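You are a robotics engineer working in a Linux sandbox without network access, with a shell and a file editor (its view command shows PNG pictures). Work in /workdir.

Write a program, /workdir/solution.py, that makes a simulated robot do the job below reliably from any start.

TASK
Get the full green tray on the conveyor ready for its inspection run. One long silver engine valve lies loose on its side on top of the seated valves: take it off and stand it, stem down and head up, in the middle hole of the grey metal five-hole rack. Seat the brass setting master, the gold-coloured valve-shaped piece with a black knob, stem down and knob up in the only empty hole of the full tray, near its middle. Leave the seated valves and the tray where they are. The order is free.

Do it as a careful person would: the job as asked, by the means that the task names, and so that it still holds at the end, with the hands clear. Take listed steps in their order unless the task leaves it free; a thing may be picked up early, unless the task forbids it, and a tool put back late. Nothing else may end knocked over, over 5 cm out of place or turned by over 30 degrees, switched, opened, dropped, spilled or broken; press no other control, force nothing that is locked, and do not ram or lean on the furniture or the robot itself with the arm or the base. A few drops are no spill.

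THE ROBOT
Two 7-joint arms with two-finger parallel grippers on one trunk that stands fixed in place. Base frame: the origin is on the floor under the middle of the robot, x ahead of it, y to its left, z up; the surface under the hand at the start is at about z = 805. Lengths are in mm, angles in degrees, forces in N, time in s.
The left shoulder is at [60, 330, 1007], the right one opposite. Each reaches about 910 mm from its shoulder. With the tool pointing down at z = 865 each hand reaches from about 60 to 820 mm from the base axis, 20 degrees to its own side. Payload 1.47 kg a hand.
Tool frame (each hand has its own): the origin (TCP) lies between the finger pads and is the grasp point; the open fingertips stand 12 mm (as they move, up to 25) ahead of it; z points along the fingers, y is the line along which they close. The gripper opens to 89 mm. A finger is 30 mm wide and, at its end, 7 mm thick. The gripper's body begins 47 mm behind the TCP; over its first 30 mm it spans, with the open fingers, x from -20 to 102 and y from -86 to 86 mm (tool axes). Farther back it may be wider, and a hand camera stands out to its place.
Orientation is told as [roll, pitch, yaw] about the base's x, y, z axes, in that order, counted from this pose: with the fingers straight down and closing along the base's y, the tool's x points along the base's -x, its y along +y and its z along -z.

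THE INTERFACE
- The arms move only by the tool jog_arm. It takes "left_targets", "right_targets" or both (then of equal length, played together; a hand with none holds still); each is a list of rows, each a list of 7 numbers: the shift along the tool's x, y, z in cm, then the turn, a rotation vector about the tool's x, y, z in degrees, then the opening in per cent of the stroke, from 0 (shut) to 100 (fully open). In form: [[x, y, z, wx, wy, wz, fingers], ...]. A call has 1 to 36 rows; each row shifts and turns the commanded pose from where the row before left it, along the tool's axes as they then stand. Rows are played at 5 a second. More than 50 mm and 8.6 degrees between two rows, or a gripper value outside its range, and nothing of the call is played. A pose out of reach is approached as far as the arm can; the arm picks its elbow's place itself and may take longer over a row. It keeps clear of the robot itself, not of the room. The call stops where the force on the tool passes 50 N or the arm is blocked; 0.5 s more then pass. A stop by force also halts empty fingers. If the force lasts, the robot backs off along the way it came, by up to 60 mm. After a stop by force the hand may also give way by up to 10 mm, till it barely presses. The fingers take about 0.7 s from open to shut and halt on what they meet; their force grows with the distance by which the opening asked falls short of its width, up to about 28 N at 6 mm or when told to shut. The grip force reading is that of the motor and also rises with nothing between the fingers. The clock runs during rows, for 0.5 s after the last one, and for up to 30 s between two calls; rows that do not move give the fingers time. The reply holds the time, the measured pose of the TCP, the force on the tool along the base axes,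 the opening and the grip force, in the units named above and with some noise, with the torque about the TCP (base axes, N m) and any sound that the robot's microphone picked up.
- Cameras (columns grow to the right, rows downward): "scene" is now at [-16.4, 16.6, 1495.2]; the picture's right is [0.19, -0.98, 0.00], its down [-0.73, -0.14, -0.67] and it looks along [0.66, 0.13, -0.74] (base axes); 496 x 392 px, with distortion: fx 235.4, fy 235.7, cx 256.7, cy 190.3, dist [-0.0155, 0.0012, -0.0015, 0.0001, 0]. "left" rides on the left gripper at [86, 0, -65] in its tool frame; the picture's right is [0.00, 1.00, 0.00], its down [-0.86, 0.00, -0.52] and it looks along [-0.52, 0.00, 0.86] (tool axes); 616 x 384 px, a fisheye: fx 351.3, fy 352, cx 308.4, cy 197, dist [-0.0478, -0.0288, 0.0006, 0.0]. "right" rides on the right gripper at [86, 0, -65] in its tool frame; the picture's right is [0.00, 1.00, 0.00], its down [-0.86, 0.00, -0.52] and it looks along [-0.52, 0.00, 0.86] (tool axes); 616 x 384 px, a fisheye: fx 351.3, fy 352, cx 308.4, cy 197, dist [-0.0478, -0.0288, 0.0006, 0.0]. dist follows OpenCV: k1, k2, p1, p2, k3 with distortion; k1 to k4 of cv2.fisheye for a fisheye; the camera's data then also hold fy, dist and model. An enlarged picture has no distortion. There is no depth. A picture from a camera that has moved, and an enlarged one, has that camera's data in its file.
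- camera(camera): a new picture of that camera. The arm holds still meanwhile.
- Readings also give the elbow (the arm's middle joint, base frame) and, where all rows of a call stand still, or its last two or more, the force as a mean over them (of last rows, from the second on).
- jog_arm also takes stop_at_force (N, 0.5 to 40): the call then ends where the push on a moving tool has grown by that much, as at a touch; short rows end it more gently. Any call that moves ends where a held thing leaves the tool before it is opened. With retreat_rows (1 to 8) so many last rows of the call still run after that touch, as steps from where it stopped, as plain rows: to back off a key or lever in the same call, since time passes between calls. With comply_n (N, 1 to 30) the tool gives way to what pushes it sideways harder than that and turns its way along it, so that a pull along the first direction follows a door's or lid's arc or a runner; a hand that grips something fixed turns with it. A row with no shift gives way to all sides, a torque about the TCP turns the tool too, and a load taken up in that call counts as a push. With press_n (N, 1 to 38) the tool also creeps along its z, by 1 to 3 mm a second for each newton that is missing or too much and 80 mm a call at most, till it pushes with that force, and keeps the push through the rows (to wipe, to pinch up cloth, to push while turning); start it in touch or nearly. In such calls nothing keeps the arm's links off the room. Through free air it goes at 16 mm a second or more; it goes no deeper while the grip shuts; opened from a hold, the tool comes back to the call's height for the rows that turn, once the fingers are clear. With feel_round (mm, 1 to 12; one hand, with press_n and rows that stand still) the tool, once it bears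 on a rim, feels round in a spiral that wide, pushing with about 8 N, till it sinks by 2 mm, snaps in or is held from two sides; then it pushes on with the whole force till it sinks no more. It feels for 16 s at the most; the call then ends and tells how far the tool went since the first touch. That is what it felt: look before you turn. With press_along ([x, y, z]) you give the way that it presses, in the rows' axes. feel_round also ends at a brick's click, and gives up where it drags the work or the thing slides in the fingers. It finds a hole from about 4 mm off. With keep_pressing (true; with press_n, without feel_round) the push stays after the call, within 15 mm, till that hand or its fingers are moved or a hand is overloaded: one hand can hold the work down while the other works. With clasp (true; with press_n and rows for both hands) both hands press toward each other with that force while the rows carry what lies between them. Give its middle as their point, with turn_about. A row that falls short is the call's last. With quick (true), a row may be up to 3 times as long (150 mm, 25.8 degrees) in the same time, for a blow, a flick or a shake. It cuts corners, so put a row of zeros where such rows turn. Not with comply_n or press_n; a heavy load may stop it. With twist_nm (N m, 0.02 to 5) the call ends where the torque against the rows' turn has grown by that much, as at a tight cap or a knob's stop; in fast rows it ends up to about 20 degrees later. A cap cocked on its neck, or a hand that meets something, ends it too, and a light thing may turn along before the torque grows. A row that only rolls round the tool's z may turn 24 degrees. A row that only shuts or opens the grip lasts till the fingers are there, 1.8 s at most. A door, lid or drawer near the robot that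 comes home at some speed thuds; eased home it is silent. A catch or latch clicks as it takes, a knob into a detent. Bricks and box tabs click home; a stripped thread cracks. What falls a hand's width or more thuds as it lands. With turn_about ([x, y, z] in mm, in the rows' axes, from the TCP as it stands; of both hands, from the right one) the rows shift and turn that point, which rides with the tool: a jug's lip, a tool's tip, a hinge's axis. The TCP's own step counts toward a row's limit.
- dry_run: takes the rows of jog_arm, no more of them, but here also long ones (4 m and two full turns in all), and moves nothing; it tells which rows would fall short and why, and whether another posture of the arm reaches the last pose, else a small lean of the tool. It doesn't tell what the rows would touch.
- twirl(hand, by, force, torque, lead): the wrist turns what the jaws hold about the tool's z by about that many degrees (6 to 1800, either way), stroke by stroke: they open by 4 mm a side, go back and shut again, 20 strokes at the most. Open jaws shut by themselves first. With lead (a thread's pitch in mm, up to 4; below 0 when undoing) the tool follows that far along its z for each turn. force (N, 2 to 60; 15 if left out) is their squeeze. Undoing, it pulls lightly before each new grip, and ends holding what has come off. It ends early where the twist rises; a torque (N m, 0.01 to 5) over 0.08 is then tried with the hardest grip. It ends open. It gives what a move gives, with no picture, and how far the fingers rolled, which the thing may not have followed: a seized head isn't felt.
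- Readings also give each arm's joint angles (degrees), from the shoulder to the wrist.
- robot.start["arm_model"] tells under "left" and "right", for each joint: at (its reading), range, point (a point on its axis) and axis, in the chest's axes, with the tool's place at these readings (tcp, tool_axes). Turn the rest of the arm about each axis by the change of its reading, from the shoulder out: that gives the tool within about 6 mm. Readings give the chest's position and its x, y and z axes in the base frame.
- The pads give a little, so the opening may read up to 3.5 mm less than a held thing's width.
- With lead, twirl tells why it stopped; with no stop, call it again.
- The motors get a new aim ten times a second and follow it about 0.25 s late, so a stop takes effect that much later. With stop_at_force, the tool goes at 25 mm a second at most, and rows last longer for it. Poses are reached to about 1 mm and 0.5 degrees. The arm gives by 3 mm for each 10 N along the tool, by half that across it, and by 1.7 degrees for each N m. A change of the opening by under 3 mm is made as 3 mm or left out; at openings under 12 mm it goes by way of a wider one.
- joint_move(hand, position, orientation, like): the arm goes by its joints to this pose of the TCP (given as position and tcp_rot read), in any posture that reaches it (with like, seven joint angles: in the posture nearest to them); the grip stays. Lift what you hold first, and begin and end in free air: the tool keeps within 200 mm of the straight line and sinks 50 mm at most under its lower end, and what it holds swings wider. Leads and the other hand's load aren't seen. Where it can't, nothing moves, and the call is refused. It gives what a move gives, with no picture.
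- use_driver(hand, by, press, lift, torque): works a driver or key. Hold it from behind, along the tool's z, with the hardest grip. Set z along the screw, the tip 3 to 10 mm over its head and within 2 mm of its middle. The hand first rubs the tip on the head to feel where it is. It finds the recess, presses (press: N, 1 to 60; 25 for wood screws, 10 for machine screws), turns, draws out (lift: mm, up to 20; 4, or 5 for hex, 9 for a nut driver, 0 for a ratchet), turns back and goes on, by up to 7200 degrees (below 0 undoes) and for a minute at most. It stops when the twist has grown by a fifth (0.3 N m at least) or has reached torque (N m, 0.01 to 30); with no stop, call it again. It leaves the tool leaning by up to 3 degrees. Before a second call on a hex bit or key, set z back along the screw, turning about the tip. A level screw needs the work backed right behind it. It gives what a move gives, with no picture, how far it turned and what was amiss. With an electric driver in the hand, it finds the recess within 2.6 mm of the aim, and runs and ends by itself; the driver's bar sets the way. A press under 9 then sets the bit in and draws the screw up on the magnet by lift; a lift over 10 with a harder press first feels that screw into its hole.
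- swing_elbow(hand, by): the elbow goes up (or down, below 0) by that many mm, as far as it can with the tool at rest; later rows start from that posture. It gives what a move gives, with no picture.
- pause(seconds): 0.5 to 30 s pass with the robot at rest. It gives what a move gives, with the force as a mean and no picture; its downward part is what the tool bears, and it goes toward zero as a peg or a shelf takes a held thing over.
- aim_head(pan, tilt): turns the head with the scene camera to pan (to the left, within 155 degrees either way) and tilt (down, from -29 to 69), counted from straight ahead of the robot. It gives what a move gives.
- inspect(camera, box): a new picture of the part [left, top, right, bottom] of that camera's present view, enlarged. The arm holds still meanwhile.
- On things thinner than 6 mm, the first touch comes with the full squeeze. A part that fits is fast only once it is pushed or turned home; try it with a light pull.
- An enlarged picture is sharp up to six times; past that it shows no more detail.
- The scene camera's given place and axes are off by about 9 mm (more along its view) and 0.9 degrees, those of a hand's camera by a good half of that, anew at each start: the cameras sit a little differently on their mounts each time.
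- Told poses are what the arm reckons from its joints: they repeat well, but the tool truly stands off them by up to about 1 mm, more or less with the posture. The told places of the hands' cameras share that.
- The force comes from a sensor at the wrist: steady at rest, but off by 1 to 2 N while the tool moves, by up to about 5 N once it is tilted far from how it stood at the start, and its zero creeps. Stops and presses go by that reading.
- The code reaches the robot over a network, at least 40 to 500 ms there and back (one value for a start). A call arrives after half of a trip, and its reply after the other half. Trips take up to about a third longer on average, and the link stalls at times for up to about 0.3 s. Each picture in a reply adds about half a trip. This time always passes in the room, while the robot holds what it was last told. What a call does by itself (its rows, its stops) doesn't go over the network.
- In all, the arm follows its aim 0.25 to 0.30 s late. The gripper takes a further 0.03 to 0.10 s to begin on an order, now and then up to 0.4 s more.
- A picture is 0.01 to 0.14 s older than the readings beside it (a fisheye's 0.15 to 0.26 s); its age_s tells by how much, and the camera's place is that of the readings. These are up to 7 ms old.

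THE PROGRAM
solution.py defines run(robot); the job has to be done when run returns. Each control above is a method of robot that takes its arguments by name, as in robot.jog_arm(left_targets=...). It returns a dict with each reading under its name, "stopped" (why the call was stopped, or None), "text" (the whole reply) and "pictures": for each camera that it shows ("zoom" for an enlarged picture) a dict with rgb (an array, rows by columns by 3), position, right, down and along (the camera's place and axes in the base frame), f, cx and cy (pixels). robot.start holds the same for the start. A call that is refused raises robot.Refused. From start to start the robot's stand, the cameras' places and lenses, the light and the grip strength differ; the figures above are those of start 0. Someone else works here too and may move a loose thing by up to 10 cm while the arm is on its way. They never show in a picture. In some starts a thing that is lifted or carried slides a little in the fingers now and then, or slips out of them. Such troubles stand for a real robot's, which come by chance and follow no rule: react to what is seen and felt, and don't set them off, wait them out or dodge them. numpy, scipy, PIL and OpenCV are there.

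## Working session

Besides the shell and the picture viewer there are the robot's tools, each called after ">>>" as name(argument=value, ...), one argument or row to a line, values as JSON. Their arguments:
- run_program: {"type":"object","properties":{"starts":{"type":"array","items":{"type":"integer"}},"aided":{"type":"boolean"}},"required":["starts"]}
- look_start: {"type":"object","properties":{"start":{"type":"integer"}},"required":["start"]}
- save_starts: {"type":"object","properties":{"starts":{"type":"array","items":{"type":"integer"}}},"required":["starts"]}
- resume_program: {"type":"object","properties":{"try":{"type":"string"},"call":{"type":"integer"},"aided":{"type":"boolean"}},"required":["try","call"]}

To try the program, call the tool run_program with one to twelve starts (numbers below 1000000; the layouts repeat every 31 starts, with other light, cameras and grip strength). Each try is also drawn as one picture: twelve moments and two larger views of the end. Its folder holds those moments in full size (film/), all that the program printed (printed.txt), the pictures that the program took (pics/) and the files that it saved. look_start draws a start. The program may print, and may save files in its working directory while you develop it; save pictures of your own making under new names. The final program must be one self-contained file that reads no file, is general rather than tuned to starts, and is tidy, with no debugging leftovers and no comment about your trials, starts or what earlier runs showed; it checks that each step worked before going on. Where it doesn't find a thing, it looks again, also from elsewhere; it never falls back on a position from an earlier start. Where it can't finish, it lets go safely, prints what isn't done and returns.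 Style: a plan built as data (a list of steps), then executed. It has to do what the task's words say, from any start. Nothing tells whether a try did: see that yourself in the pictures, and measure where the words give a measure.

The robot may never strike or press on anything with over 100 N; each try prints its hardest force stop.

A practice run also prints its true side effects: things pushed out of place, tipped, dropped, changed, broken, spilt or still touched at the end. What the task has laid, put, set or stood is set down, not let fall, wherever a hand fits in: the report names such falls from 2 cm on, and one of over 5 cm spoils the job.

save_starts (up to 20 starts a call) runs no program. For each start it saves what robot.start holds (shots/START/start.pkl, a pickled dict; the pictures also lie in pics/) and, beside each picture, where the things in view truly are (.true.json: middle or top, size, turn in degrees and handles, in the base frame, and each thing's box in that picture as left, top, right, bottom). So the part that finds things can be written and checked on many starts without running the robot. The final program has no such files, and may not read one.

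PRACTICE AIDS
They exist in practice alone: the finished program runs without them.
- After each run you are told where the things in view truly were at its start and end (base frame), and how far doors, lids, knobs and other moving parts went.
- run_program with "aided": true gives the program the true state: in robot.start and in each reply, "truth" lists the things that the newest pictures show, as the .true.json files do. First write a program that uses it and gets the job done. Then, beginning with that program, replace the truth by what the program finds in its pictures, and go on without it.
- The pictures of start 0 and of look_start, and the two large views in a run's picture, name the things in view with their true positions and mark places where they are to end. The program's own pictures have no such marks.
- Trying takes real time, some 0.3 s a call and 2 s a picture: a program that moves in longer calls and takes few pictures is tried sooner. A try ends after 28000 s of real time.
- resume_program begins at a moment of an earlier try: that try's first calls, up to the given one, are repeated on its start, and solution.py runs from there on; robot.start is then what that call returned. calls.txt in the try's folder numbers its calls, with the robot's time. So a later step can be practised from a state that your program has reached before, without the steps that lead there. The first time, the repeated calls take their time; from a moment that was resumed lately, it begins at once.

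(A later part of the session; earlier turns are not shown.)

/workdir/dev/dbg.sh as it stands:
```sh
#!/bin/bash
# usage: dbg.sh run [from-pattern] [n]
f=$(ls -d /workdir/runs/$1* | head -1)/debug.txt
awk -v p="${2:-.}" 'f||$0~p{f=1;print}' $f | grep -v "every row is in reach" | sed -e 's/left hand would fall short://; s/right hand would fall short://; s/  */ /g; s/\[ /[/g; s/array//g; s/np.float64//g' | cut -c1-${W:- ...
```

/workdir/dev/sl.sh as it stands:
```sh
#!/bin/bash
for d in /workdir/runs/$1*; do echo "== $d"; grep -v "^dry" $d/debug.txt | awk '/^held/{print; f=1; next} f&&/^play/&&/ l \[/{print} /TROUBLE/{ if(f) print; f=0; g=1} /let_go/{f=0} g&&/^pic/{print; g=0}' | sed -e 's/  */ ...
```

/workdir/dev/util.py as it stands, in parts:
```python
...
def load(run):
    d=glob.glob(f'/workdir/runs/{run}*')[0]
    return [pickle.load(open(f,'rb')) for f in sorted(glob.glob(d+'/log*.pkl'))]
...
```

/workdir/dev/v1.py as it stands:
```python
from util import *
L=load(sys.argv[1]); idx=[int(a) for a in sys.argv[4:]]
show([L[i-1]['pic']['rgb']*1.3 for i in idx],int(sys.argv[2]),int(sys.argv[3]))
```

```bash
cd /workdir/dev; ./sl.sh 011; ./sl.sh 010
```

```text
== /workdir/runs/011_start1
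held [32.04 -0.05 47.9 ] [-0.84 0. -0.55]
play 150.2 close_on l [758.4 -5.1 986.1] off [0.4 0.2 -0.3] F [0.1, 0.1, -0.5] open 5.7 
play 157.7 lay_down l [308.2 0.1 855.7] off [0.2 -0.9 -0.2] F [-0.3, -0.5, -0.4] open 5.7 
play 161.5 lay_down l [308.2 0.1 833.7] off [0.7 1. 1.7] F [-0.5, -0.1, 1.2] open 5.7 row 15  force on the tool changed by as much as was asked; the c
play 163.2 let_go l [308.9 1.1 835.4] off [-0.3 -0.2 -0.2] F [-0.9, -0.4, 0.0] open 54.8 
held [32.76 0.22 2.87] [-0.86 0. 0.51]
play 209.1 close_on l [313.4 -32.3 863.2] off [-0. -0.3 0.7] F [0.2, 0.3, 0.3] open 5.7 
play 210.6 bring_over l [307.1 -307.5 956.3] off [5.3 240.6 -42.6] F [0.4, 0.0, -0.1] open 0.0 row 5  held thing left the tool; the commanded pose is 
TROUBLE stand the loose valve in the rack's middle hole the long valve slipped out of the fingers
pic 23 right right find_rack [('l', 314, -4, 813, 14, 84), ('b', 360, 170, 814, 0, 83), ('v', 315, -325, 826, 0, 0)]
held [32.46 -0.88 2.08] [-0.86 0. 0.51]
play 272.6 close_on l [313.8 -35.7 862.8] off [0.4 -0.7 0.3] F [0.5, 0.1, 0.2] open 5.7 
play 275.6 bring_over l [307.3 -308.3 956.1] off [3.8 123.6 -7.8] F [0.2, -0.3, 0.4] open 0.0 row 12  held thing left the tool; the commanded pose is 
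TROUBLE stand the loose valve in the rack's middle hole the long valve slipped out of the fingers
pic 29 right right find_rack [('l', 322, -130, 813, 17, 84), ('b', 360, 170, 814, 0, 83), ('v', 315, -325, 826, 0, 0)]
pic 34 right right find_rack [('l', 322, -130, 813, 17, 84), ('b', 360, 170, 814, 0, 83), ('v', 315, -325, 826, 0, 0)]
pic 39 right right find_rack [('l', 322, -130, 813, 17, 84), ('b', 360, 170, 814, 0, 83), ('v', 315, -325, 826, 0, 0)]
pic 44 right right find_rack [('l', 322, -130, 813, 17, 84), ('b', 360, 170, 814, 0, 83), ('v', 315, -325, 826, 0, 0)]
pic 49 zoom left overview [('l', 322, -130, 813, 17, 84), ('b', 360, 170, 814, 0, 83)]
held [-17.31 0.45 25.3 ] [-0.85 0. 0.53]
play 532.0 close_on l [359.4 99. 862.9] off [0.5 -0.3 -0.3] F [0.3, 0.4, 0.4] open 11.9 
play 533.4 bring_over l [807.3 95.6 1082. ] off [-447.2 2.9 -133.5] F [0.4, 0.2, 1.0] open 0.0 row 4  held thing left the tool; the commanded pose is 
TROUBLE seat the brass master in the tray's empty hole the brass master slipped out of the fingers
pic 55 zoom left overview [('l', 322, -130, 813, 17, 84), ('b', 350, 163, 814, 154, 83), ('v', 315, -325, 826, 0, 0)]
held [-17.09 0.07 25. ] [-0.85 -0. 0.53]
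play 590.0 close_on l [338.5 93.1 863. ] off [0.2 -0.2 -0.1] F [0.1, 0.2, 0.4] open 11.6 
play 596.9 bring_over l [807.5 95.5 1081.7] off [0.4 -0.1 0.1] F [-0.6, 0.0, 0.0] open 11.6 
play 612.5 settle l [808.7 95.3 1073.9] off [0. 0.4 0.3] F [-0.4, 0.0, -0.1] open 11.6 
play 620.4 insert l [808.7 95.3 966.9] off [-1.1 0.2 0. ] F [-0.1, 0.0, -0.3] open 11.6 
play 622.8 insert l [808.7 95.3 958.9] off [-0.6 0.3 0.6] F [-0.3, -0.1, 1.3] open 11.6 
play 624.4 let_go l [808.1 95.6 959.5] off [0.1 0.1 -0.4] F [-0.4, 0.1, 0.3] open 55.1 
pic 68 right right find_rack [('l', 322, -130, 813, 17, 84), ('b', 817, 89, 891, 162, 2), ('v', 315, -325, 826, 0, 0)]
== /workdir/runs/011_start2
held [34.41 -0.17 42.82] [-0.91 -0. -0.42]
play 183.5 close_on l [717.9 -3.9 989.3] off [0.2 -0.4 -0.2] F [-0.7, -0.4, -0.5] open 5.6 
play 191.2 lay_down l [249.7 6.5 857.9] off [0.3 0.3 0.8] F [0.0, -0.4, -1.1] open 5.6 
play 195.4 lay_down l [249.7 6.5 835.9] off [0.2 -0. 1.8] F [0.6, -0.1, 1.2] open 5.6 
play 197.4 let_go l [249.9 6.5 837.7] off [-0.5 -0.4 -0.4] F [-0.6, 0.0, -0.1] open 54.8 
held [32.11 0.01 3.78] [-0.86 -0. 0.5 ]
play 251.5 close_on l [235. -21.1 863.6] off [-0.3 0.4 -0.5] F [-0.4, 0.0, 0.1] open 0.0 
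TROUBLE stand the loose valve in the rack's middle hole the long valve slipped out of the fingers
pic 23 right right find_rack [('l', 241, 13, 813, 171, 84), ('b', 310, 170, 814, 0, 83), ('v', 265, -325, 826, 0, 0)]
held [32.06 -0.32 2.73] [-0.86 -0. 0.51]
play 326.8 close_on l [237.5 -19.3 862.5] off [0.1 0.1 0.7] F [-0.3, 0.0, -0.3] open 5.6 
play 329.3 bring_over l [259.4 -307.4 956.8] off [-18.2 242.2 -39.9] F [-0.1, 0.1, 0.0] open 0.0 row 5  held thing left the tool; the commanded pose i
TROUBLE stand the loose valve in the rack's middle hole the long valve slipped out of the fingers
pic 29 right right find_rack [('l', 246, 34, 813, 173, 84), ('b', 310, 170, 814, 0, 83), ('v', 265, -325, 826, 0, 0)]
held [31.74 0.9 1.73] [-0.85 -0.01 0.53]
play 421.7 close_on l [244.3 1.9 862.6] off [0. -0.1 -0.1] F [-0.5, 0.2, -0.3] open 5.6 
play 428.1 bring_over l [259.6 -307.9 956.9] off [-0.5 -0.2 -0.1] F [-0.1, -0.6, -0.8] open 5.6 
play 448.4 settle l [259.6 -307.4 945.8] off [-0.1 0.5 -0. ] F [0.5, -0.3, -0.7] open 5.6 
play 452.4 insert l [259.6 -307.4 902.8] off [1. -0.1 0.5] F [0.3, -0.6, -0.9] open 5.6 
play 455.3 insert l [259.6 -307.4 894.8] off [0.1 0.3 1.6] F [0.0, 0.4, 1.3] open 5.6 
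play 457.3 let_go l [259.7 -307.1 896.4] off [-0.6 -0.2 -1.1] F [0.2, -0.7, -0.4] open 54.8 
pic 39 right right find_rack [('l', 263, -326, 868, 170, 2), ('b', 310, 170, 814, 0, 83), ('v', 265, -325, 826, 0, 0)]
pic 46 right right find_rack [('l', 263, -326, 868, 170, 2), ('b', 310, 170, 814, 0, 83), ('v', 265, -325, 826, 0, 0)]
pic 51 right right find_rack [('l', 263, -326, 868, 170, 2), ('b', 310, 170, 814, 0, 83), ('v', 265, -325, 826, 0, 0)]
pic 56 zoom left overview [('l', 263, -326, 868, 170, 2), ('b', 310, 170, 814, 0, 83)]
held [-18.34 0.05 25.45] [-0.85 0. 0.52]
play 714.5 close_on l [309.3 98.9 862.4] off [-0.2 -0.1 0.6] F [-0.4, -0.3, -0.4] open 12.0 
play 722.2 bring_over l [759.5 95.8 1083. ] off [0.9 0.6 -1.9] F [-0.2, 0.0, -0.6] open 12.0 
play 740.8 settle l [759.5 97. 1071.4] off [-0.2 -0.1 0.1] F [-0.2, -0.3, -1.0] open 12.0 
play 749.0 insert l [759.5 97. 964.4] off [1. -0.6 -0.4] F [-2.0, -1.9, -0.8] open 12.0 
play 751.6 insert l [759.5 97. 956.4] off [-0.1 0.1 2.5] F [-0.9, -2.3, 1.3] open 12.0 
play 754.4 let_go l [759.4 97.1 958.9] off [-0.5 -0.3 -0.1] F [0.4, -0.4, -0.5] open 55.6 
pic 73 right right find_rack [('l', 263, -326, 868, 170, 2), ('b', 770, 89, 891, 64, 2), ('v', 265, -325, 826, 0, 0)]
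== /workdir/runs/011_start3
held [34.51 0.26 40.05] [-0.92 -0. -0.4 ]
play 150.2 close_on l [767.3 44.6 988.8] off [-0.5 -0.1 -0.8] F [-0.4, 1.1, -0.4] open 5.5 
play 152.9 lay_down l [308.5 44.7 856.8] off [289.6 -0.6 141.5] F [-0.3, 0.8, 0.4] open 0.0 row 10  held thing left the tool; the commanded pose is no
TROUBLE stand the loose valve in the rack's middle hole the long valve slipped out of the fingers
pic 19 right right find_rack [('l', 638, 52, 945, 66, 93), ('b', 360, 220, 814, 0, 83)]
pic 24 right right find_rack [('l', 638, 52, 945, 66, 93), ('b', 360, 220, 814, 0, 83)]
pic 29 right right find_rack [('l', 638, 52, 945, 66, 93), ('b', 360, 220, 814, 0, 83)]
held [38.12 0.01 23.55] [-1. -0. 0.02]
play 289.9 close_on l [652.7 43.9 997.6] off [-1. 0.2 -0.3] F [-0.2, 0.8, -0.1] open 5.5 
play 295.8 lay_down l [308.5 35. 859.1] off [1. 0.1 0.9] F [-0.2, 0.6, -0.2] open 5.5 
play 299.9 lay_down l [308.5 35. 837.1] off [-0.6 -0.8 1. ] F [-0.3, 0.8, 0.9] open 5.5 row 16  force on the tool changed by as much as was asked; the
play 301.6 let_go l [307.9 34.2 838.1] off [0. 0.4 -0.1] F [-0.2, 0.8, 0.0] open 54.8 
held [33.05 0.1 2.45] [-0.87 0. 0.5 ]
play 363.4 close_on l [303.1 16.9 863.3] off [-0.5 -0.2 0.3] F [0.0, 0.8, 0.1] open 0.0 row 3  held thing left the tool; the commanded pose is now the
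TROUBLE stand the loose valve in the rack's middle hole the long valve slipped out of the fingers
pic 40 right right find_rack [('l', 304, 50, 813, -1, 84), ('b', 360, 220, 814, 0, 83), ('v', 315, -275, 826, 0, 0)]
held [32.41 -0.02 3.68] [-0.87 -0. 0.49]
play 438.9 close_on l [302.2 17.2 863.8] off [-0.5 0. -0.4] F [0.0, 0.5, 0.5] open 0.0 row 3  held thing left the tool; the commanded pose is now the 
TROUBLE stand the loose valve in the rack's middle hole the long valve slipped out of the fingers
pic 46 right right find_rack [('l', 301, 51, 813, -1, 84), ('b', 360, 220, 814, 0, 83), ('v', 315, -275, 826, 0, 0)]
held [32.04 -0.29 2.65] [-0.86 0. 0.51]
play 504.4 close_on l [299. 16.8 863. ] off [-0.4 0.4 0.4] F [-0.1, 0.3, 0.0] open 5.5 
play 510.1 bring_over l [307.5 -258.7 956.7] off [0.6 0.6 0.9] F [-0.1, 1.5, -0.1] open 5.5 
play 525.2 settle l [308. -258.9 950.4] off [-0.7 -0.5 0.4] F [-0.2, 1.2, -0.3] open 5.5 
play 526.3 settle l [308. -258.9 950.4] off [0.6 -0.3 -0.1] F [-0.4, 1.3, -0.3] open 5.5 
play 527.4 settle l [308. -258.9 950.4] off [-0.9 0.7 -0.4] F [-0.5, 1.1, -0.2] open 5.5 
play 531.1 insert l [308. -258.9 907.4] off [-0.5 -0.4 -0.3] F [-0.2, 1.3, -0.6] open 5.5 
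play 533.4 insert l [308. -258.9 899.4] off [1.1 -0.4 0.9] F [-0.6, 1.5, 1.2] open 5.5 
play 535.1 let_go l [309.1 -259.3 900.3] off [-0.3 0.2 -0.7] F [-0.3, 1.6, 0.1] open 54.8 
held [-17.88 0.41 26.3 ] [-0.85 0. 0.52]
play 622.5 close_on l [360.3 148.2 862.8] off [0.5 0. 0.1] F [-0.4, 0.9, 0.4] open 0.0 row 3  held thing left the tool; the commanded pose is now the 
TROUBLE seat the brass master in the tray's empty hole the brass master slipped out of the fingers
pic 62 zoom left overview [('l', 311, -271, 868, 39, 7), ('b', 357, 220, 814, -1, 83), ('v', 315, -275, 826, 0, 0)]
held [-17.95 0.45 25.91] [-0.85 0. 0.52]
play 671.8 close_on l [351.9 147.5 863.1] off [-0.3 0.2 0.3] F [-0.3, 0.6, -0.3] open 12.0 
TROUBLE seat the brass master in the tray's empty hole the hole is out of reach
pic 66 right right find_rack [('l', 311, -271, 868, 39, 7), ('b', 364, 219, 814, -2, 83), ('v', 315, -275, 826, 0, 0)]
== /workdir/runs/011_start4
held [31.91 -0.29 49.08] [-0.83 -0. -0.56]
play 152.6 close_on l [759.3 -6.5 986.1] off [0.3 0. 0.4] F [0.6, 0.2, 0.1] open 5.7 
play 160.2 lay_down l [299.3 10.9 856.2] off [-0.1 1.4 1.3] F [0.3, 0.0, 0.5] open 5.7 
play 164.3 lay_down l [299.3 10.9 834.2] off [-0.2 0.6 1.2] F [0.4, 0.1, 1.8] open 5.7 row 16  force on the tool changed by as much as was asked; the 
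play 166.0 let_go l [299.1 11.5 835.4] off [0.1 0.1 0. ] F [0.2, -0.2, 1.3] open 54.9 
held [32.33 -0.09 2.08] [-0.86 0. 0.52]
play 215.6 close_on l [287. -22.6 863.4] off [0.1 0.2 -0.1] F [0.2, -0.6, 0.1] open 5.7 
play 221.2 bring_over l [308. -307.9 956.4] off [-0.3 0.7 1.5] F [0.2, -0.2, 0.8] open 5.7 
play 236.4 settle l [307.9 -307.6 947.2] off [0. 0.1 0.2] F [0.2, 0.1, 0.6] open 5.7 
play 240.1 insert l [307.9 -307.6 904.2] off [-0.1 -0.4 -0.4] F [-0.1, 0.0, 0.6] open 5.7 
play 242.3 insert l [307.9 -307.6 896.2] off [-0.1 -0.3 0.7] F [0.3, 0.4, 2.5] open 5.7 
play 244.0 let_go l [307.8 -307.9 896.9] off [-0.4 -0.5 -0.8] F [0.3, 0.1, 0.8] open 55.2 
held [-17.53 -0.37 25.03] [-0.85 0. 0.52]
play 332.0 close_on l [359.8 98. 863. ] off [0.3 -0.3 -0.3] F [0.2, -0.9, 0.2] open 12.0 
play 336.1 bring_over l [808.4 94.1 1082. ] off [-260.6 4.1 -27.6] F [0.6, -0.5, 0.7] open 0.0 row 17  held thing left the tool; the commanded pose is
TROUBLE seat the brass master in the tray's empty hole the brass master slipped out of the fingers
pic 33 zoom left overview [('l', 319, -322, 868, 176, 7), ('b', 450, -34, 814, -84, 83)]
held [-20.36 -0.19 15.96] [-0.99 -0.01 0.11]
play 437.5 close_on l [449.2 -93.7 865. ] off [-0.4 0.4 0.9] F [0.1, -0.6, 0.5] open 11.7 
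play 438.9 lay_down l [339.3 -40.3 854.9] off [109.6 -53.2 88.8] F [0.4, -0.1, 0.7] open 0.0 row 4  held thing left the tool; the commanded pose is no
TROUBLE seat the brass master in the tray's empty hole the brass master slipped out of the fingers
pic 41 zoom left overview [('l', 319, -322, 868, 176, 7), ('b', 445, -23, 814, -120, 83)]
held [-20.07 -0.22 16.4 ] [-0.99 0. 0.12]
play 490.6 close_on l [439.4 -82.7 865.5] off [0. 0.3 -0.2] F [0.5, -0.3, 0.4] open 11.7 
play 494.9 lay_down l [329.3 -40.1 855.2] off [-0.7 -0.7 -0.4] F [0.1, 0.1, -0.2] open 11.7 
play 499.0 lay_down l [329.3 -40.1 833.2] off [-0.5 -0.8 1.7] F [0.5, -0.1, 0.7] open 11.7 row 15  force on the tool changed by as much as was asked; 
play 500.6 let_go l [328.8 -40.9 834.9] off [-0.1 0.1 -0.1] F [0.3, 0.1, 0.6] open 54.3 
held [-17.32 0.66 25.51] [-0.86 0. 0.51]
play 549.0 close_on l [330.7 -53.6 863.5] off [-0.7 -0.6 0.4] F [0.6, -0.2, 0.5] open 0.0 row 3  held thing left the tool; the commanded pose is now t
TROUBLE seat the brass master in the tray's empty hole the brass master slipped out of the fingers
pic 51 zoom left overview [('l', 319, -322, 868, 176, 7), ('b', 340, 16, 814, -170, 83), ('v', 315, -325, 826, 0, 0)]
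held [-16.44 -0.39 26.16] [-0.85 -0. 0.52]
play 597.0 close_on l [348.8 -55.3 863.7] off [-0.5 -0.7 -0.2] F [0.6, -0.4, 0.5] open 0.0 row 3  held thing left the tool; the commanded pose is now 
TROUBLE seat the brass master in the tray's empty hole the brass master slipped out of the fingers
pic 55 zoom left overview [('l', 319, -322, 868, 176, 7), ('b', 404, 59, 814, 70, 83), ('v', 315, -325, 826, 0, 0)]
held [17.67 0.02 27.65] [0.94 -0.03 0.34]
play 664.0 close_on l [461.8 20.8 867.2] off [0.1 -0.1 0.4] F [0.9, -0.1, -0.4] open 12.0 
play 671.9 lay_down l [431. 129.9 1050.2] off [0.8 -0.2 1. ] F [0.7, -0.2, -0.4] open 11.7 
play 678.2 lay_down l [409.3 206.3 861.6] off [0.2 0.1 0. ] F [0.6, -0.1, -0.4] open 11.7 
play 682.3 lay_down l [409.3 206.3 839.6] off [0.2 -0.8 0.8] F [1.0, -0.1, 0.7] open 11.7 row 15  force on the tool changed by as much as was asked; t
play 684.0 let_go l [409.5 205.5 840.4] off [0. 0.1 0. ] F [0.7, -0.2, 0.0] open 54.9 
held [-17.76 -0.18 24.62] [-0.86 0. 0.52]
play 735.3 close_on l [409.4 196.3 862.7] off [-0.2 0.2 0. ] F [0.8, -0.4, 0.0] open 11.7 
play 737.5 bring_over l [808.7 93.9 1081.9] off [-393.7 101. -82.1] F [1.3, -0.4, 0.1] open 0.0 row 7  held thing left the tool; the commanded pose is
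TROUBLE seat the brass master in the tray's empty hole the brass master slipped out of the fingers
pic 67 zoom left overview [('l', 319, -322, 868, 176, 7), ('b', 428, 118, 814, 153, 83), ('v', 315, -325, 826, 0, 0)]
pic 74 right right find_rack [('l', 319, -322, 868, 176, 7), ('b', 428, 119, 814, 152, 84)]
== /workdir/runs/010_start1
pic 3 right right calibrate [('l', 770, -5, 938, 180, 84), ('b', 360, 170, 814, 0, 83)]
== /workdir/runs/010_start2
held [35.53 -0.58 41.21] [-0.92 0. -0.39]
held [33.8 -0.69 -0.34] [-0.85 0.01 0.53]
TROUBLE seat the brass master in the tray's empty hole the fingers shut to 27.2 mm, not on the brass master
pic 33 zoom left overview [('l', 262, -323, 868, 97, 1), ('b', 303, 171, 814, 1, 83), ('v', 263, -324, 826, 0, 0)]
pic 37 zoom left overview [('l', 262, -323, 868, 97, 1), ('b', 308, 172, 814, 1, 83), ('v', 263, -324, 826, 0, 0)]
held [-15.15 0.41 23.67] [-0.85 -0. 0.53]
TROUBLE seat the brass master in the tray's empty hole the brass master slipped out of the fingers
== /workdir/runs/010_start3
pic 4 right right calibrate [('l', 770, 45, 938, 180, 84), ('b', 360, 220, 814, 0, 83)]
== /workdir/runs/010_start4
held [36.02 -1.71 39.48] [-0.91 0. -0.41]
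TROUBLE stand the loose valve in the rack's middle hole the left arm did not get there: it fell short
pic 20 right right find_rack [('l', 770, -7, 963, -117, 84), ('b', 360, 170, 814, 0, 83)]
pic 22 right right find_rack [('l', 314, -323, 1021, 128, 6), ('b', 360, 170, 814, 0, 83), ('v', 315, -325, 826, 0, 0)]
== /workdir/runs/010_start5
held [34.3 -0.58 40.97] [-0.91 0. -0.42]
held [30.18 0.81 -2.26] [-0.81 0. 0.59]
held [-16.64 1.7 23.13] [-0.86 0. 0.52]
== /workdir/runs/010_start6
held [36.53 -0.85 39.38] [-0.91 0.01 -0.41]
held [32.63 -0.45 1.32] [-0.83 0. 0.56]
held [-15.08 -0.79 23.18] [-0.85 -0. 0.52]
```

```bash
cd /workdir/dev; python3 v1.py 011_start1 3 480 25 28 31 32 36 29; diff <(sed -n '/def play/,/def move/p' old1/p_robot.py) <(sed -n '/def play/,/def move/p' p_robot.py); grep -n "def grip_pose" -A22 old1/p_job.py; grep -n "set_fingers(0" -B12 -A12 old1/p_job.py
```

```text
1,12c1,15
<     def play(self, hand, poses, **options):
<         """Plays the poses as rows; returns why the arm stopped early, or None."""
<         for first in range(0, len(poses), 36):
<             part = poses[first:first + 36]
<             self.reading = self.robot.jog_arm(**{hand + "_targets": self.rows(hand, part)}, **options)
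<             off, askew = self.pose(hand).gap(part[-1])
<             stopped = self.reading["stopped"] or ("it fell short" if off > 5 or askew > 3 else None)
<             self.aim[hand] = self.pose(hand) if stopped else part[-1]
<             debug("play", self.reading["time_s"], hand, part[-1].p.round(1), "off", (self.pose(hand).p - part[-1].p).round(1), askew, np.round(self.reading[hand + "_joint angles"]).astype(int), "el", np.round(self.reading[hand + "_elbow"]).astype(int), "F", self.reading[hand + "_contact_force"], "open", self.opening(WORKER), stopped or "", sound(self.reading))
<             self.check_hold()
<             if stopped:
<                 return stopped
---
>     def play(self, hand, poses, step, angle=6.0, **options):
>         """Passes through the poses in rows no longer than step; returns why the arm stopped early, or None."""
>         while poses:
>             fine = []
>             for a, b in zip([self.pose(hand), *poses], poses):
>                 shift, twist = b.p - a.p, turn_of(a.R.T @ b.R)
>                 count = int(max(np.linalg.norm(shift) / step, np.linalg.norm(twist) / angle) - 1e-6) + 1
>                 fine += [Pose(a.p + shift * k / count, a.R @ turn(twist * k / count)) for k in range(1, count + 1)]
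>             now, poses = fine[:36], fine[36:]
>             reply = self.robot.jog_arm(**self.rows(hand, now), **options)
>             debug_play(self, hand, now[-1], reply)
>             self.take_in(reply)
>             off, askew = self.pose(hand).gap(now[-1])
>             if reply["stopped"] or off > 10 or askew > 4:
>                 return reply["stopped"] or "it fell short"
14,27d16
< 
<     def check_hold(self):
<         if self.held and self.opening(WORKER) < 0.8:
<             name, self.held = self.held.part.name, None
<             raise Trouble(f"the {name} slipped out of the fingers")
< 
<     def steps(self, hand, poses, step, angle=7.0):
<         """The poses with as many between them as makes each row short enough."""
<         fine = []
<         for a, b in zip([self.aim[hand], *poses], poses):
<             shift, twist = b.p - a.p, turn_of(a.R.T @ b.R)
<             count = int(np.ceil(max(np.linalg.norm(shift) / step, np.linalg.norm(twist) / angle) - 1e-6))
<             fine += [Pose(a.p + shift * k / count, a.R @ turn(twist * k / count)) for k in range(1, count + 1)]
<         return fine
18:def grip_pose(lie, lean, camera_side, roll, by_knob):
19-    """The tool pose that takes a lying part between the fingertips.
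20-
21-    The fingers lean toward its tip by lean and about its length by roll.
22-    The camera is on its head's side (camera_side 1) or on its tip's side (-1)."""
23-    along = unit(at_height(lie.axis, 0))
24-    z = turn(roll * along) @ (np.sin(np.radians(lean)) * along - np.cos(np.radians(lean)) * UP)
25-    x = -camera_side * unit(along - np.dot(along, z) * z)
26-    R = np.column_stack([x, np.cross(z, x), z])
27-    tips = hand_points(OPEN_TO_PICK)[:16] @ R.T
28-    through = lie.at(-10.0 if by_knob else 38.0)
29-    sink = min((through[2] + tips[:, 2].min() - top_under(lie)) / -z[2], 10.0 - FINGER_REACH)
30-    p = through + sink * z
31-    if by_knob:
32-        p -= along * (((p + tips - lie.face) @ lie.axis).max() + 2.0)
33-    return Pose(p, R)
34-
35-
36-def pose_to_hold(held, tip, axis, R):
37-    """The tool pose, turned as little as may be from R, that brings the held part's tip and axis there."""
38-    R = turn(turn_between(R @ held.axis, axis)) @ R
39-    return Pose(tip - R @ held.tip, R)
40-
224-        else:
225-            return False
226-        lie, fit = lie.refined([*views, rig.close_up(WORKER, lie.ends, 20)], UP, [3, 2, 3, 2, 3])
227-        debug("hover", style, lie.face, lie.tip, fit)
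228-        if fit < 0.22:
229-            raise Trouble(f"the {lie.part.name} has moved")
230-        grip = grip_pose(lie, *style)
231-        rig.set_fingers(OPEN_TO_PICK)
232-        if rig.feel(grip.shifted(8 * UP), 5.0, 6.0):
233-            raise Trouble("the fingers met something on the way down")
234-        if rig.feel(grip, 1.5, 5.0):
235-            rig.move(WORKER, [rig.aim[WORKER].shifted(1.5 * UP)])
236:        rig.set_fingers(0.0)
237-        width = 2 * (KNOB_RADIUS if style[-1] else STEM_RADIUS)
238-        if not width - 4.2 < rig.opening(WORKER) < width + 1.5:
239-            raise Trouble(f"the fingers shut to {rig.opening(WORKER)} mm, not on the {lie.part.name}")
240-        held = lie.within(rig.pose(WORKER))
241-        debug("held", held.face, held.axis)
242-        rig.held = Lie(lie.part, held.face * [1, 0, 1], held.axis * [1, 0, 1])
243-        rig.move(WORKER, [rig.aim[WORKER].shifted(25 * UP)])
244-        return True
245-
246-    def let_go(self, away):
247-        self.rig.held = None
248-        self.rig.set_fingers(45.0)
```

View /workdir/pics/s.png

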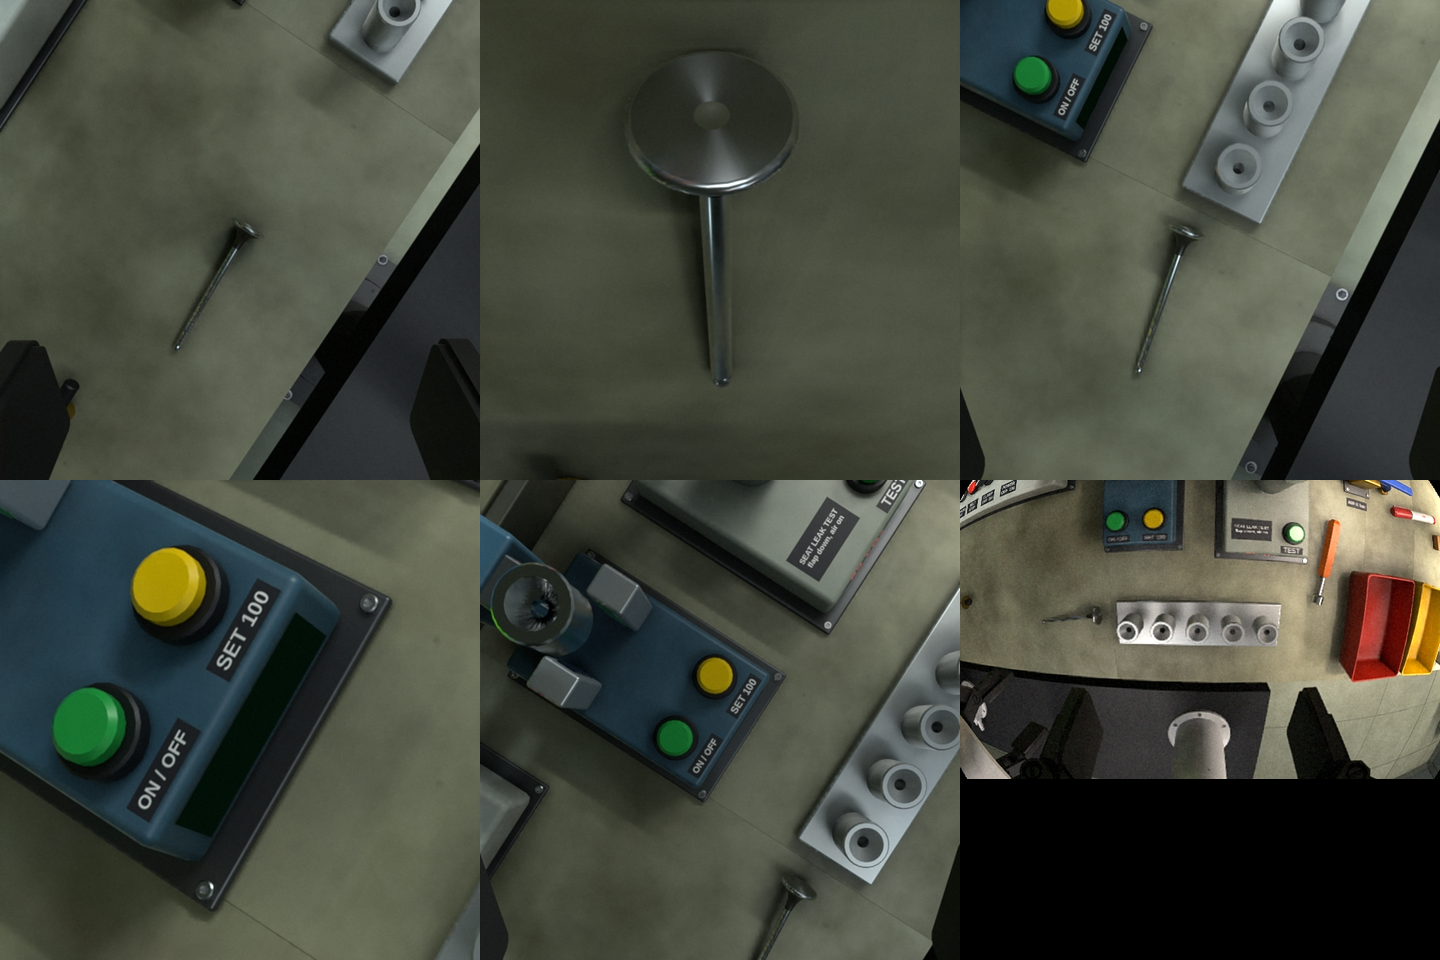

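>>> run_program(
  starts=[5,6],
  aided=true,
)

```text
start 5: the program ran to its end; ended at 664 s after 366 calls; force stops 0; side effects: none; picture: runs/012_start5/film.png
truly, at the start (base frame, mm): long engine valve middle [720.0, -5.0, 938.0], turned 180.0 degrees; third rack hole top [265.0, -325.0, 813.0], turned 0.0 degrees; brass setting master middle [310.0, 170.0, 814.0], turned 0.0 degrees; gauge power button middle [405.0, -227.0, 857.0], slid to -0.0 (shut 0.0, open 4.0); gauge set button middle [405.0, -273.0, 857.0], slid to -0.0 (shut 0.0, open 4.0); conveyor emergency stop middle [522.0, -100.0, 893.0], slid to 0.0 (shut 0.0, open 8.0); leak tester flap middle [523.0, -410.0, 1016.0], turned to 100.0 degrees (shut 0.0, open 100.0); power switch middle [528.0, -40.0, 872.0], turned to 90.0 degrees (shut 0.0, open 90.0); valve sample rack middle [265.0, -325.0, 826.0], turned 0.0 degrees; outfeed out button middle [528.0, 110.0, 865.0], slid to -0.0 (shut 0.0, open 4.0); belt stop button middle [528.0, 65.0, 865.0], slid to -0.0 (shut 0.0, open 4.0); outfeed in button middle [528.0, 155.0, 865.0], slid to -0.0 (shut 0.0, open 4.0); tray clamp switch middle [528.0, 15.0, 872.0], turned to 0.0 degrees (shut 0.0, open 90.0); infeed out button middle [528.0, 200.0, 865.0], slid to -0.0 (shut 0.0, open 4.0); engine valve middle [629.0, 88.0, 882.0], turned 0.0 degrees; engine valve middle [629.0, 135.0, 882.0], turned 0.0 degrees
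truly, at the end (base frame, mm): long engine valve middle [261.0, -324.0, 868.0], turned 42.0 degrees; third rack hole top [265.0, -325.0, 813.0], turned 0.0 degrees; brass setting master middle [770.0, 89.0, 891.0], turned 60.0 degrees; leak tester flap middle [523.0, -410.0, 1016.0], turned to 100.0 degrees (shut 0.0, open 100.0); leak test button middle [395.0, -440.0, 851.0], slid to -0.0 (shut 0.0, open 4.0); gauge set button middle [405.0, -273.0, 857.0], slid to -0.0 (shut 0.0, open 4.0); gauge power button middle [405.0, -227.0, 857.0], slid to -0.0 (shut 0.0, open 4.0); valve sample rack middle [265.0, -325.0, 826.0], turned 0.0 degrees; first clamp rod middle [546.0, 437.0, 874.0], slid to -0.0 (shut 0.0, open 32.0); magnetic lifter middle [363.0, -504.0, 814.0], turned 80.0 degrees; infeed in button middle [528.0, 245.0, 865.0], slid to -0.0 (shut 0.0, open 4.0); air lever middle [500.0, -590.0, 871.0], turned to 90.0 degrees (shut 0.0, open 90.0); engine valve middle [629.0, 370.0, 882.0], turned 0.0 degrees; reject bin middle [280.0, -600.0, 835.0], turned 2.0 degrees; engine valve middle [629.0, 323.0, 882.0], turned 0.0 degrees; infeed out button middle [528.0, 200.0, 865.0], slid to -0.0 (shut 0.0, open 4.0)
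truly, parts that move: gauge power button slides from 0 (shut) to 4 (open) mm: -0 at the start, -0 to -0 on the way, -0 at the end; gauge set button slides from 0 (shut) to 4 (open) mm: -0 at the start, -0 to -0 on the way, -0 at the end; conveyor emergency stop slides from 0 (shut) to 8 (open) mm: 0 at the start, 0 to 0 on the way, 0 at the end; leak tester flap turns from 0 (shut) to 100 (open) degrees: 100 at the start, 100 to 100 on the way, 100 at the end; power switch turns from 0 (shut) to 90 (open) degrees: 90 at the start, 90 to 90 on the way, 90 at the end; outfeed out button slides from 0 (shut) to 4 (open) mm: -0 at the start, -0 to -0 on the way, -0 at the end; belt stop button slides from 0 (shut) to 4 (open) mm: -0 at the start, -0 to -0 on the way, -0 at the end; outfeed in button slides from 0 (shut) to 4 (open) mm: -0 at the start, -0 to -0 on the way, -0 at the end
Trying to stand the loose valve in the rack's middle hole: the long valve is not seen standing in its hole.
Trying to stand the loose valve in the rack's middle hole: the long valve is no longer where it was seen.
Trying to stand the loose valve in the rack's middle hole: the long valve is no longer where it was seen.
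Trying to stand the loose valve in the rack's middle hole: the long valve is no longer where it was seen.
Trying to stand the loose valve in the rack's middle hole: the long valve is no longer where it was seen.
Trying to stand the loose valve in the rack's middle hole: the long valve is no longer where it was seen.
Trying to see that the valve still stands in the rack: the long valve is no longer where it was seen.
Trying to see that the valve still stands in the rack: the long valve is no longer where it was seen.
Not done: stand the loose valve in the rack's middle hole; see that the valve still stands in the rack.

start 6: the program ran to its end; ended at 418 s after 232 calls; force stops 0; side effects: none; picture: runs/012_start6/film.png
truly, at the start (base frame, mm): long engine valve middle [770.0, 45.0, 938.0], turned 180.0 degrees; third rack hole top [315.0, -275.0, 813.0], turned 0.0 degrees; brass setting master middle [360.0, 220.0, 814.0], turned 0.0 degrees; gauge power button middle [455.0, -177.0, 857.0], slid to -0.0 (shut 0.0, open 4.0); gauge set button middle [455.0, -223.0, 857.0], slid to -0.0 (shut 0.0, open 4.0); conveyor emergency stop middle [572.0, -50.0, 893.0], slid to 0.0 (shut 0.0, open 8.0); leak tester flap middle [573.0, -360.0, 1016.0], turned to 100.0 degrees (shut 0.0, open 100.0); belt stop button middle [578.0, 115.0, 865.0], slid to -0.0 (shut 0.0, open 4.0); tray clamp switch middle [578.0, 65.0, 872.0], turned to 0.0 degrees (shut 0.0, open 90.0); outfeed out button middle [578.0, 160.0, 865.0], slid to -0.0 (shut 0.0, open 4.0); power switch middle [578.0, 10.0, 872.0], turned to 90.0 degrees (shut 0.0, open 90.0); outfeed in button middle [578.0, 205.0, 865.0], slid to -0.0 (shut 0.0, open 4.0); valve sample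 rack middle [315.0, -275.0, 826.0], turned 0.0 degrees; infeed out button middle [578.0, 250.0, 865.0], slid to -0.0 (shut 0.0, open 4.0); infeed in button middle [578.0, 295.0, 865.0], slid to -0.0 (shut 0.0, open 4.0); engine valve middle [679.0, 138.0, 882.0], turned 0.0 degrees
truly, at the end (base frame, mm): long engine valve middle [311.0, -272.0, 868.0], turned 118.0 degrees; third rack hole top [315.0, -275.0, 813.0], turned 0.0 degrees; brass setting master middle [818.0, 138.0, 891.0], turned 58.0 degrees; leak tester flap middle [573.0, -360.0, 1016.0], turned to 100.0 degrees (shut 0.0, open 100.0); leak test button middle [445.0, -390.0, 851.0], slid to -0.0 (shut 0.0, open 4.0); valve sample rack middle [315.0, -275.0, 826.0], turned 0.0 degrees; magnetic lifter middle [413.0, -454.0, 814.0], turned 80.0 degrees; gauge set button middle [455.0, -223.0, 857.0], slid to -0.0 (shut 0.0, open 4.0); reject bin middle [330.0, -550.0, 835.0], turned 2.0 degrees; gauge power button middle [455.0, -177.0, 857.0], slid to -0.0 (shut 0.0, open 4.0); first clamp rod middle [596.0, 487.0, 874.0], slid to -0.0 (shut 0.0, open 32.0); air lever middle [550.0, -540.0, 871.0], turned to 90.0 degrees (shut 0.0, open 90.0); infeed in button middle [578.0, 295.0, 865.0], slid to -0.0 (shut 0.0, open 4.0); infeed out button middle [578.0, 250.0, 865.0], slid to -0.0 (shut 0.0, open 4.0); engine valve middle [679.0, 420.0, 882.0], turned 0.0 degrees; engine valve middle [679.0, 373.0, 882.0], turned 0.0 degrees
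truly, parts that move: gauge power button slides from 0 (shut) to 4 (open) mm: -0 at the start, -0 to -0 on the way, -0 at the end; gauge set button slides from 0 (shut) to 4 (open) mm: -0 at the start, -0 to -0 on the way, -0 at the end; conveyor emergency stop slides from 0 (shut) to 8 (open) mm: 0 at the start, 0 to 0 on the way, 0 at the end; leak tester flap turns from 0 (shut) to 100 (open) degrees: 100 at the start, 100 to 100 on the way, 100 at the end; belt stop button slides from 0 (shut) to 4 (open) mm: -0 at the start, -0 to -0 on the way, -0 at the end; tray clamp switch turns from 0 (shut) to 90 (open) degrees: 0 at the start, 0 to 0 on the way, 0 at the end; outfeed out button slides from 0 (shut) to 4 (open) mm: -0 at the start, -0 to -0 on the way, -0 at the end; power switch turns from 0 (shut) to 90 (open) degrees: 90 at the start, 90 to 90 on the way, 90 at the end
Done.
```

```bash
cd /workdir/dev; cat > t13.py <<'E'
from util import *
for run in ['009_start0','010_start2','010_start4','010_start5','011_start1','011_start2','011_start3','011_start4','012_start5','012_start6']:
    L=load(run)
    print(run, sorted({(l['reading']['left_opening'],l['reading']['left_gripper_force']) for l in L if l['reading']['left_opening']<15})[::2][:8])
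E
python3 t13.py; tail -5 ../runs/011_start3/calls.txt | cut -c1-200;  W=150 ./dbg.sh 012_start5 "^short" 22;  W=150 ./dbg.sh 011_start2 "^short" 16; grep -h "^stands" ../runs/01[12]*/debug.txt
```

```text
009_start0 [(5.6, 26.3), (11.6, 27.8)]
010_start2 [(5.6, 26.5)]
010_start4 [(5.7, 26.9)]
010_start5 [(5.5, 26.3), (5.5, 27.0), (11.9, 27.8), (11.9, 28.4)]
011_start1 [(11.6, 27.9)]
011_start2 [(5.6, 26.6), (12.0, 27.7)]
011_start3 [(5.5, 25.7)]
011_start4 [(5.7, 26.6)]
012_start5 [(5.5, 26.5), (11.9, 27.9)]
012_start6 [(5.7, 21.4), (12.2, 22.9), (12.2, 23.7)]
416 710.1 s pause
417 710.3 s inspect
418 714.2 s dry_run
419 715.3 s jog_arm
420 721.8 s joint_move
short -0.05
play 228.3 let_go l [259. -307. 895.8] off [0.6 -0.5 -0.9] J [81 32 -11 122 -7 -33 10] ez 1229 F [0.0, -0.2, 0.4] open 55.7 
play 230.2 let_go l [241.6 -250.2 941. ] off [-0.8 0.2 -0.1] J [83 17 -12 137 -6 -32 7] ez 1273 F [0.4, -0.1, 0.1] open 55.7 
play 233.5 park r [330. -380. 1130.] off [0. 0.3 -0.4] J [25 -42 -21 122 -14 97 -42] ez 1258 F [0.0, 0.0, -0.1] open 55.7 
play 234.9 stands l [241.1 -250.3 941. ] off [0. 0. 0.] J [83 17 -12 137 -6 -32 7] ez 1273 F [0.0, 0.0, 0.8] open 88.7 
play 239.2 <genexpr> l [261.2 -70.8 1116.8] off [-0.2 -0.3 0.3] J [64 -38 4 158 24 -2 26] ez 1270 F [-0.2, 0.0, 0.5] open 88.7 
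pic 25 zoom left view_pair [('l', 261, -324, 868, 42, 5), ('b', 310, 170, 814, 0, 83), ('v', 265, -325, 826, 0, 0)]
dry left [79. -137. 1095.] 307 row 4, 5 (row 4: the arm would meet the robot's body; short by 42.0 mm and 8.0 degrees; no clear posture reaches the la
play 246.9 <genexpr> l [121.3 -114.3 1116.8] off [0.5 0.2 0. ] J [80 -38 -2 158 -17 -2 -33] ez 1269 F [0.5, -0.3, 0.5] open 88.7 
pic 26 zoom left view_pair [('l', 261, -324, 868, 42, 5), ('b', 310, 170, 814, 0, 83), ('v', 265, -325, 826, 0, 0)]
seat [263.83 -326.84 846.47] 0.29 [0.73 0.65 0.53 0.66 0.69]
TROUBLE stand the loose valve in the rack's middle hole the long valve is not seen standing in its hole
play 254.7 <genexpr> r [307.4 -326.9 1084.5] off [0.3 -0.1 -0.2] J [9 -56 -5 142 -5 82 5] ez 1215 F [0.0, -0.4, -0.1] open 88.7 
pic 27 right right find_rack [('l', 261, -324, 868, 42, 5), ('b', 310, 170, 814, 0, 83), ('v', 265, -325, 826, 0, 0)]
rack spot [264.36 -325.62 848. ] 90.0 0.67
play 258.2 <genexpr> r [307.9 -326.5 1084.5] off [-0. 0.4 -0. ] J [9 -56 -5 142 -4 82 5] ez 1215 F [-0.1, -0.3, -0.2] open 88.7 
pic 28 zoom right find_rack [('l', 261, -324, 868, 42, 5), ('b', 310, 170, 814, 0, 83), ('v', 265, -325, 826, 0, 0)]
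seat [264.17 -325.77 847.98] 0.84 [0.77 0.78 0.65 0.87 0.84]
play 264.8 park r [330. -380. 1130.] off [0. -0.3 0.4] J [25 -42 -21 122 -14 97 -43] ez 1258 F [-0.4, 0.1, -0.2] open 88.7 
dry left [79. -136. 1095.] 307 row 8, 9, 10, 11 (row 8: the arm would meet the robot's body; short by 4.0 mm and 7.0 degrees; no clear posture reaches
play 266.5 <genexpr> l [121.5 -114. 1116.8] off [-0.5 0. -0.1] J [80 -38 -1 158 -17 -2 -32] ez 1270 F [0.2, 0.1, 0.6] open 88.7 
pic 29 zoom left view_pair [('l', 261, -324, 868, 42, 5), ('b', 310, 170, 814, 0, 83), ('v', 265, -325, 826, 0, 0)]
short 0.58
play 457.3 let_go l [259.7 -307.1 896.4] off [-0.6 -0.2 -1.1] J [54 34 26 122 17 -35 -25] ez 1224 F [0.2, -0.7, -0.4] open 54.8 
play 459.5 let_go l [240.9 -250. 941.1] off [0.4 0.9 -0.4] J [48 19 30 136 15 -34 -19] ez 1270 F [-0.5, 0.0, -0.1] open 54.8 
play 463.4 park r [330. -380. 1130.] off [0.2 -0.3 0.1] J [25 -42 -21 122 -14 97 -43] ez 1259 F [-0.4, -0.1, -0.7] open 54.8 
play 465.4 stands l [241.4 -249.7 940.7] off [0. 0. 0.] J [48 19 30 136 15 -33 -19] ez 1270 F [-0.3, -0.6, -0.1] open 88.8 
dry left [79. -136. 1095.] 307 row 5, 6, 7 (row 5: the arm would meet the robot's body; short by 17.0 mm and 4.0 degrees; no clear posture reaches the
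play 471.1 <genexpr> l [121.7 -113.5 1116.8] off [0. -0.2 0.1] J [84 -38 -8 156 -36 -1 -17] ez 1270 F [0.4, -0.7, -0.1] open 88.8 
pic 37 zoom left view_pair [('l', 263, -326, 868, 170, 2), ('b', 310, 170, 814, 0, 83), ('v', 265, -325, 826, 0, 0)]
play 480.0 <genexpr> l [261.8 -69.8 1116.8] off [0. -0.4 -0.1] J [66 -38 -2 158 6 -2 41] ez 1269 F [-0.2, -0.7, -0.4] open 88.8 
pic 38 zoom left view_pair [('l', 263, -326, 868, 170, 2), ('b', 310, 170, 814, 0, 83), ('v', 265, -325, 826, 0, 0)]
seat [265.83 -325.18 845.85] 0.27 [0.7 0.65 0.45 0.59 0.58]
TROUBLE stand the loose valve in the rack's middle hole the long valve is not seen standing in its hole
play 491.5 <genexpr> r [308.4 -326.4 1084.5] off [-0.5 0.1 0.3] J [10 -56 -5 142 -5 82 6] ez 1215 F [0.1, 0.1, -0.6] open 88.8 
pic 39 right right find_rack [('l', 263, -326, 868, 170, 2), ('b', 310, 170, 814, 0, 83), ('v', 265, -325, 826, 0, 0)]
rack spot [265.28 -324.9 848. ] 90.0 0.65
play 496.4 <genexpr> r [308.9 -326. 1084.6] off [0.1 -0.3 -0.7] J [10 -56 -5 142 -5 82 6] ez 1215 F [0.3, -0.2, -0.4] open 88.8 
stands brass master [817.8   87.94 929.27] [816.32  88.7  829.28] 0.6
stands brass master [768.48  91.3  931.28] [772.02  89.54 831.35] 0.58
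stands long valve [ 306.99 -268.91  921.11] [ 315.6  -276.47  811.7 ] 0.43
stands long valve [ 306.33 -268.2   922.42] [ 315.2  -276.4   813.09] 0.43
stands long valve [ 323.16 -317.8   921.28] [ 312.89 -326.67  812.12] 0.43
stands long valve [ 323.46 -317.42  921.92] [ 312.69 -326.27  812.8 ] 0.5
stands long valve [ 255.7  -326.8   921.42] [ 266.05 -326.45  811.91] 0.38
stands brass master [768.67  87.33 929.61] [773.79  87.47 829.75] 0.62
stands long valve [ 306.25 -269.57  921.5 ] [ 315.04 -273.49  811.93] 0.42
stands brass master [819.07 136.98 929.06] [820.58 135.16 829.09] 0.61
stands long valve [ 307.82 -270.44  920.38] [ 317.07 -277.09  810.97] 0.43
```

```bash
cd /workdir/dev; for d in ../runs/01[012]*; do echo $d; grep -h "^in hand" $d/debug.txt | sed -e 's/  */ /g; s/\[ /[/g'; done; python3 - <<'E'
from util import *
L=load('011_start3')
print(L[20]['reading']['text'][:900])
E
cat ../runs/011_start3/printed.txt | head -5; ls ../runs/011_start3 | grep -v "^log"
```

```text
../runs/010_start1
../runs/010_start2
in hand [261.98 -322.71 978.91] [262.32 -323.24 868.91] 0.53 was [262.58 -323.06 981.82] [262.59 -322.4 871.82]
../runs/010_start3
../runs/010_start4
../runs/010_start5
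in hand [265.64 -332.53 981.21] [262.71 -323.46 871.63] 0.5 was [264.98 -327.55 982.66] [264.99 -326.8 872.66]
in hand [263.37 -328.16 972.19] [266.53 -327.64 862.24] 0.47 was [264.1 -328.11 972.75] [264.29 -327.51 862.75]
in hand [771.54 84.17 1044.62] [770.62 83.66 944.63] 0.58 was [771.06 85.85 1045.36] [770.71 85.66 945.37]
in hand [770.54 88.5 1041.1 ] [770.74 87.59 941.11] 0.57 was [770.38 87.78 1041.4 ] [770.35 87.32 941.4 ]
../runs/010_start6
in hand [314.86 -275.37 981.8 ] [314.1 -269.11 871.98] 0.59 was [314.9 -274.02 983.71] [315.12 -273.72 873.71]
in hand [314.76 -273.7 973.75] [315.47 -273.44 863.75] 0.55 was [314.44 -274.05 973.58] [315.16 -273.62 863.58]
in hand [819.37 136.89 1051.13] [819.48 136.75 951.13] 0.54 was [818.47 137.06 1051.75] [818.71 137.11 951.75]
../runs/011_start1
in hand [817.87 86.68 1053.54] [820.08 85.48 953.57] 0.6 was [817.86 88.11 1053.7 ] [817.96 88.27 953.7 ]
../runs/011_start2
in hand [264.93 -326.74 983.12] [262.86 -325.48 873.15] 0.53 was [264.77 -325.82 982.6 ] [264. -325.74 872.61]
in hand [769.74 88.09 1054.89] [771.55 88.67 954.91] 0.57 was [770.08 89.86 1052.32] [769.96 90.06 952.32]
../runs/011_start3
in hand [314.07 -274.27 980.8 ] [315.16 -278.02 870.87] 0.52 was [315.16 -275.11 983.86] [315.11 -275.01 873.86]
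../runs/011_start4
in hand [313.93 -324.62 983.85] [315.44 -324.8 873.86] 0.56 was [314.15 -324.23 984.6 ] [314.51 -324.63 874.6 ]
../runs/012_start5
in hand [262.84 -326.69 982.45] [262.41 -326.93 872.45] 0.52 was [263.51 -326.62 982.68] [263.43 -326.36 872.68]
in hand [767.04 87.33 1053.61] [767.12 86.28 953.62] 0.58 was [767.41 87.47 1053.8 ] [767.1 87.36 953.8 ]
../runs/012_start6
in hand [314.31 -275.08 980.26] [314.62 -275.27 870.26] 0.54 was [314.77 -275.33 981.96] [314.73 -274.99 871.96]
in hand [817.99 132.02 1055.58] [818.94 132.31 955.59] 0.59 was [817.24 134.38 1054.91] [817.42 134.58 954.91]
in hand [820.43 136.87 1043.46] [819.94 136.91 943.46] 0.55 was [819.85 136.43 1044.48] [819.96 136.74 944.49]
time_s: 174.9
left_position: [556.6, 66.9, 1034.5]
left_tcp_rot: [-0.2, 31.1, 151.9]
left_contact_force: [-0.1, 1.0, 0.1]
left_mean force: [0.04, 0.92, 0.01]
left_ft_torque: [-0.12, -0.02, -0.06]
left_opening: 88.8
left_gripper_force: 0.0
left_joint angles: [119.9, -39.2, -77.5, 118.2, -59.1, 49.7, 38.5]
left_elbow: [192.1, 457.0, 1241.1]
right_position: [330.2, -379.9, 1130.0]
right_tcp_rot: [0.3, -0.1, -130.3]
right_contact_force: [-0.1, -0.2, -0.1]
right_mean force: [-0.1, -0.26, -0.1]
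right_ft_torque: [0.02, -0.02, 0.0]
right_opening: 88.8
right_gripper_force: 0.1
right_joint angles: [15.3, -39.7, -15.3, 122.6, -10.1, 95.9, -47.3]
right_elbow: [-79.1, -383.0, 1264.9]
chest position: [0.1, -0.0, 1006.9]
chest axes: [[1.0, 0.0, 0.0], [0.0, 1.0, 0.0], [0.0, 0.0, 1.0]]
head pan, tilt: [5.0, 45.0]
Trying to stand the loose valve in the rack's middle hole: the long valve slipped out of the fingers.
Trying to stand the loose valve in the rack's middle hole: the long valve is no longer where it was seen.
Trying to stand the loose valve in the rack's middle hole: the long valve is no longer where it was seen.
Trying to stand the loose valve in the rack's middle hole: the long valve slipped out of the fingers.
Trying to stand the loose valve in the rack's middle hole: the long valve slipped out of the fingers.
calls.txt
debug.txt
film
film.png
pics
printed.txt
solution.py
```

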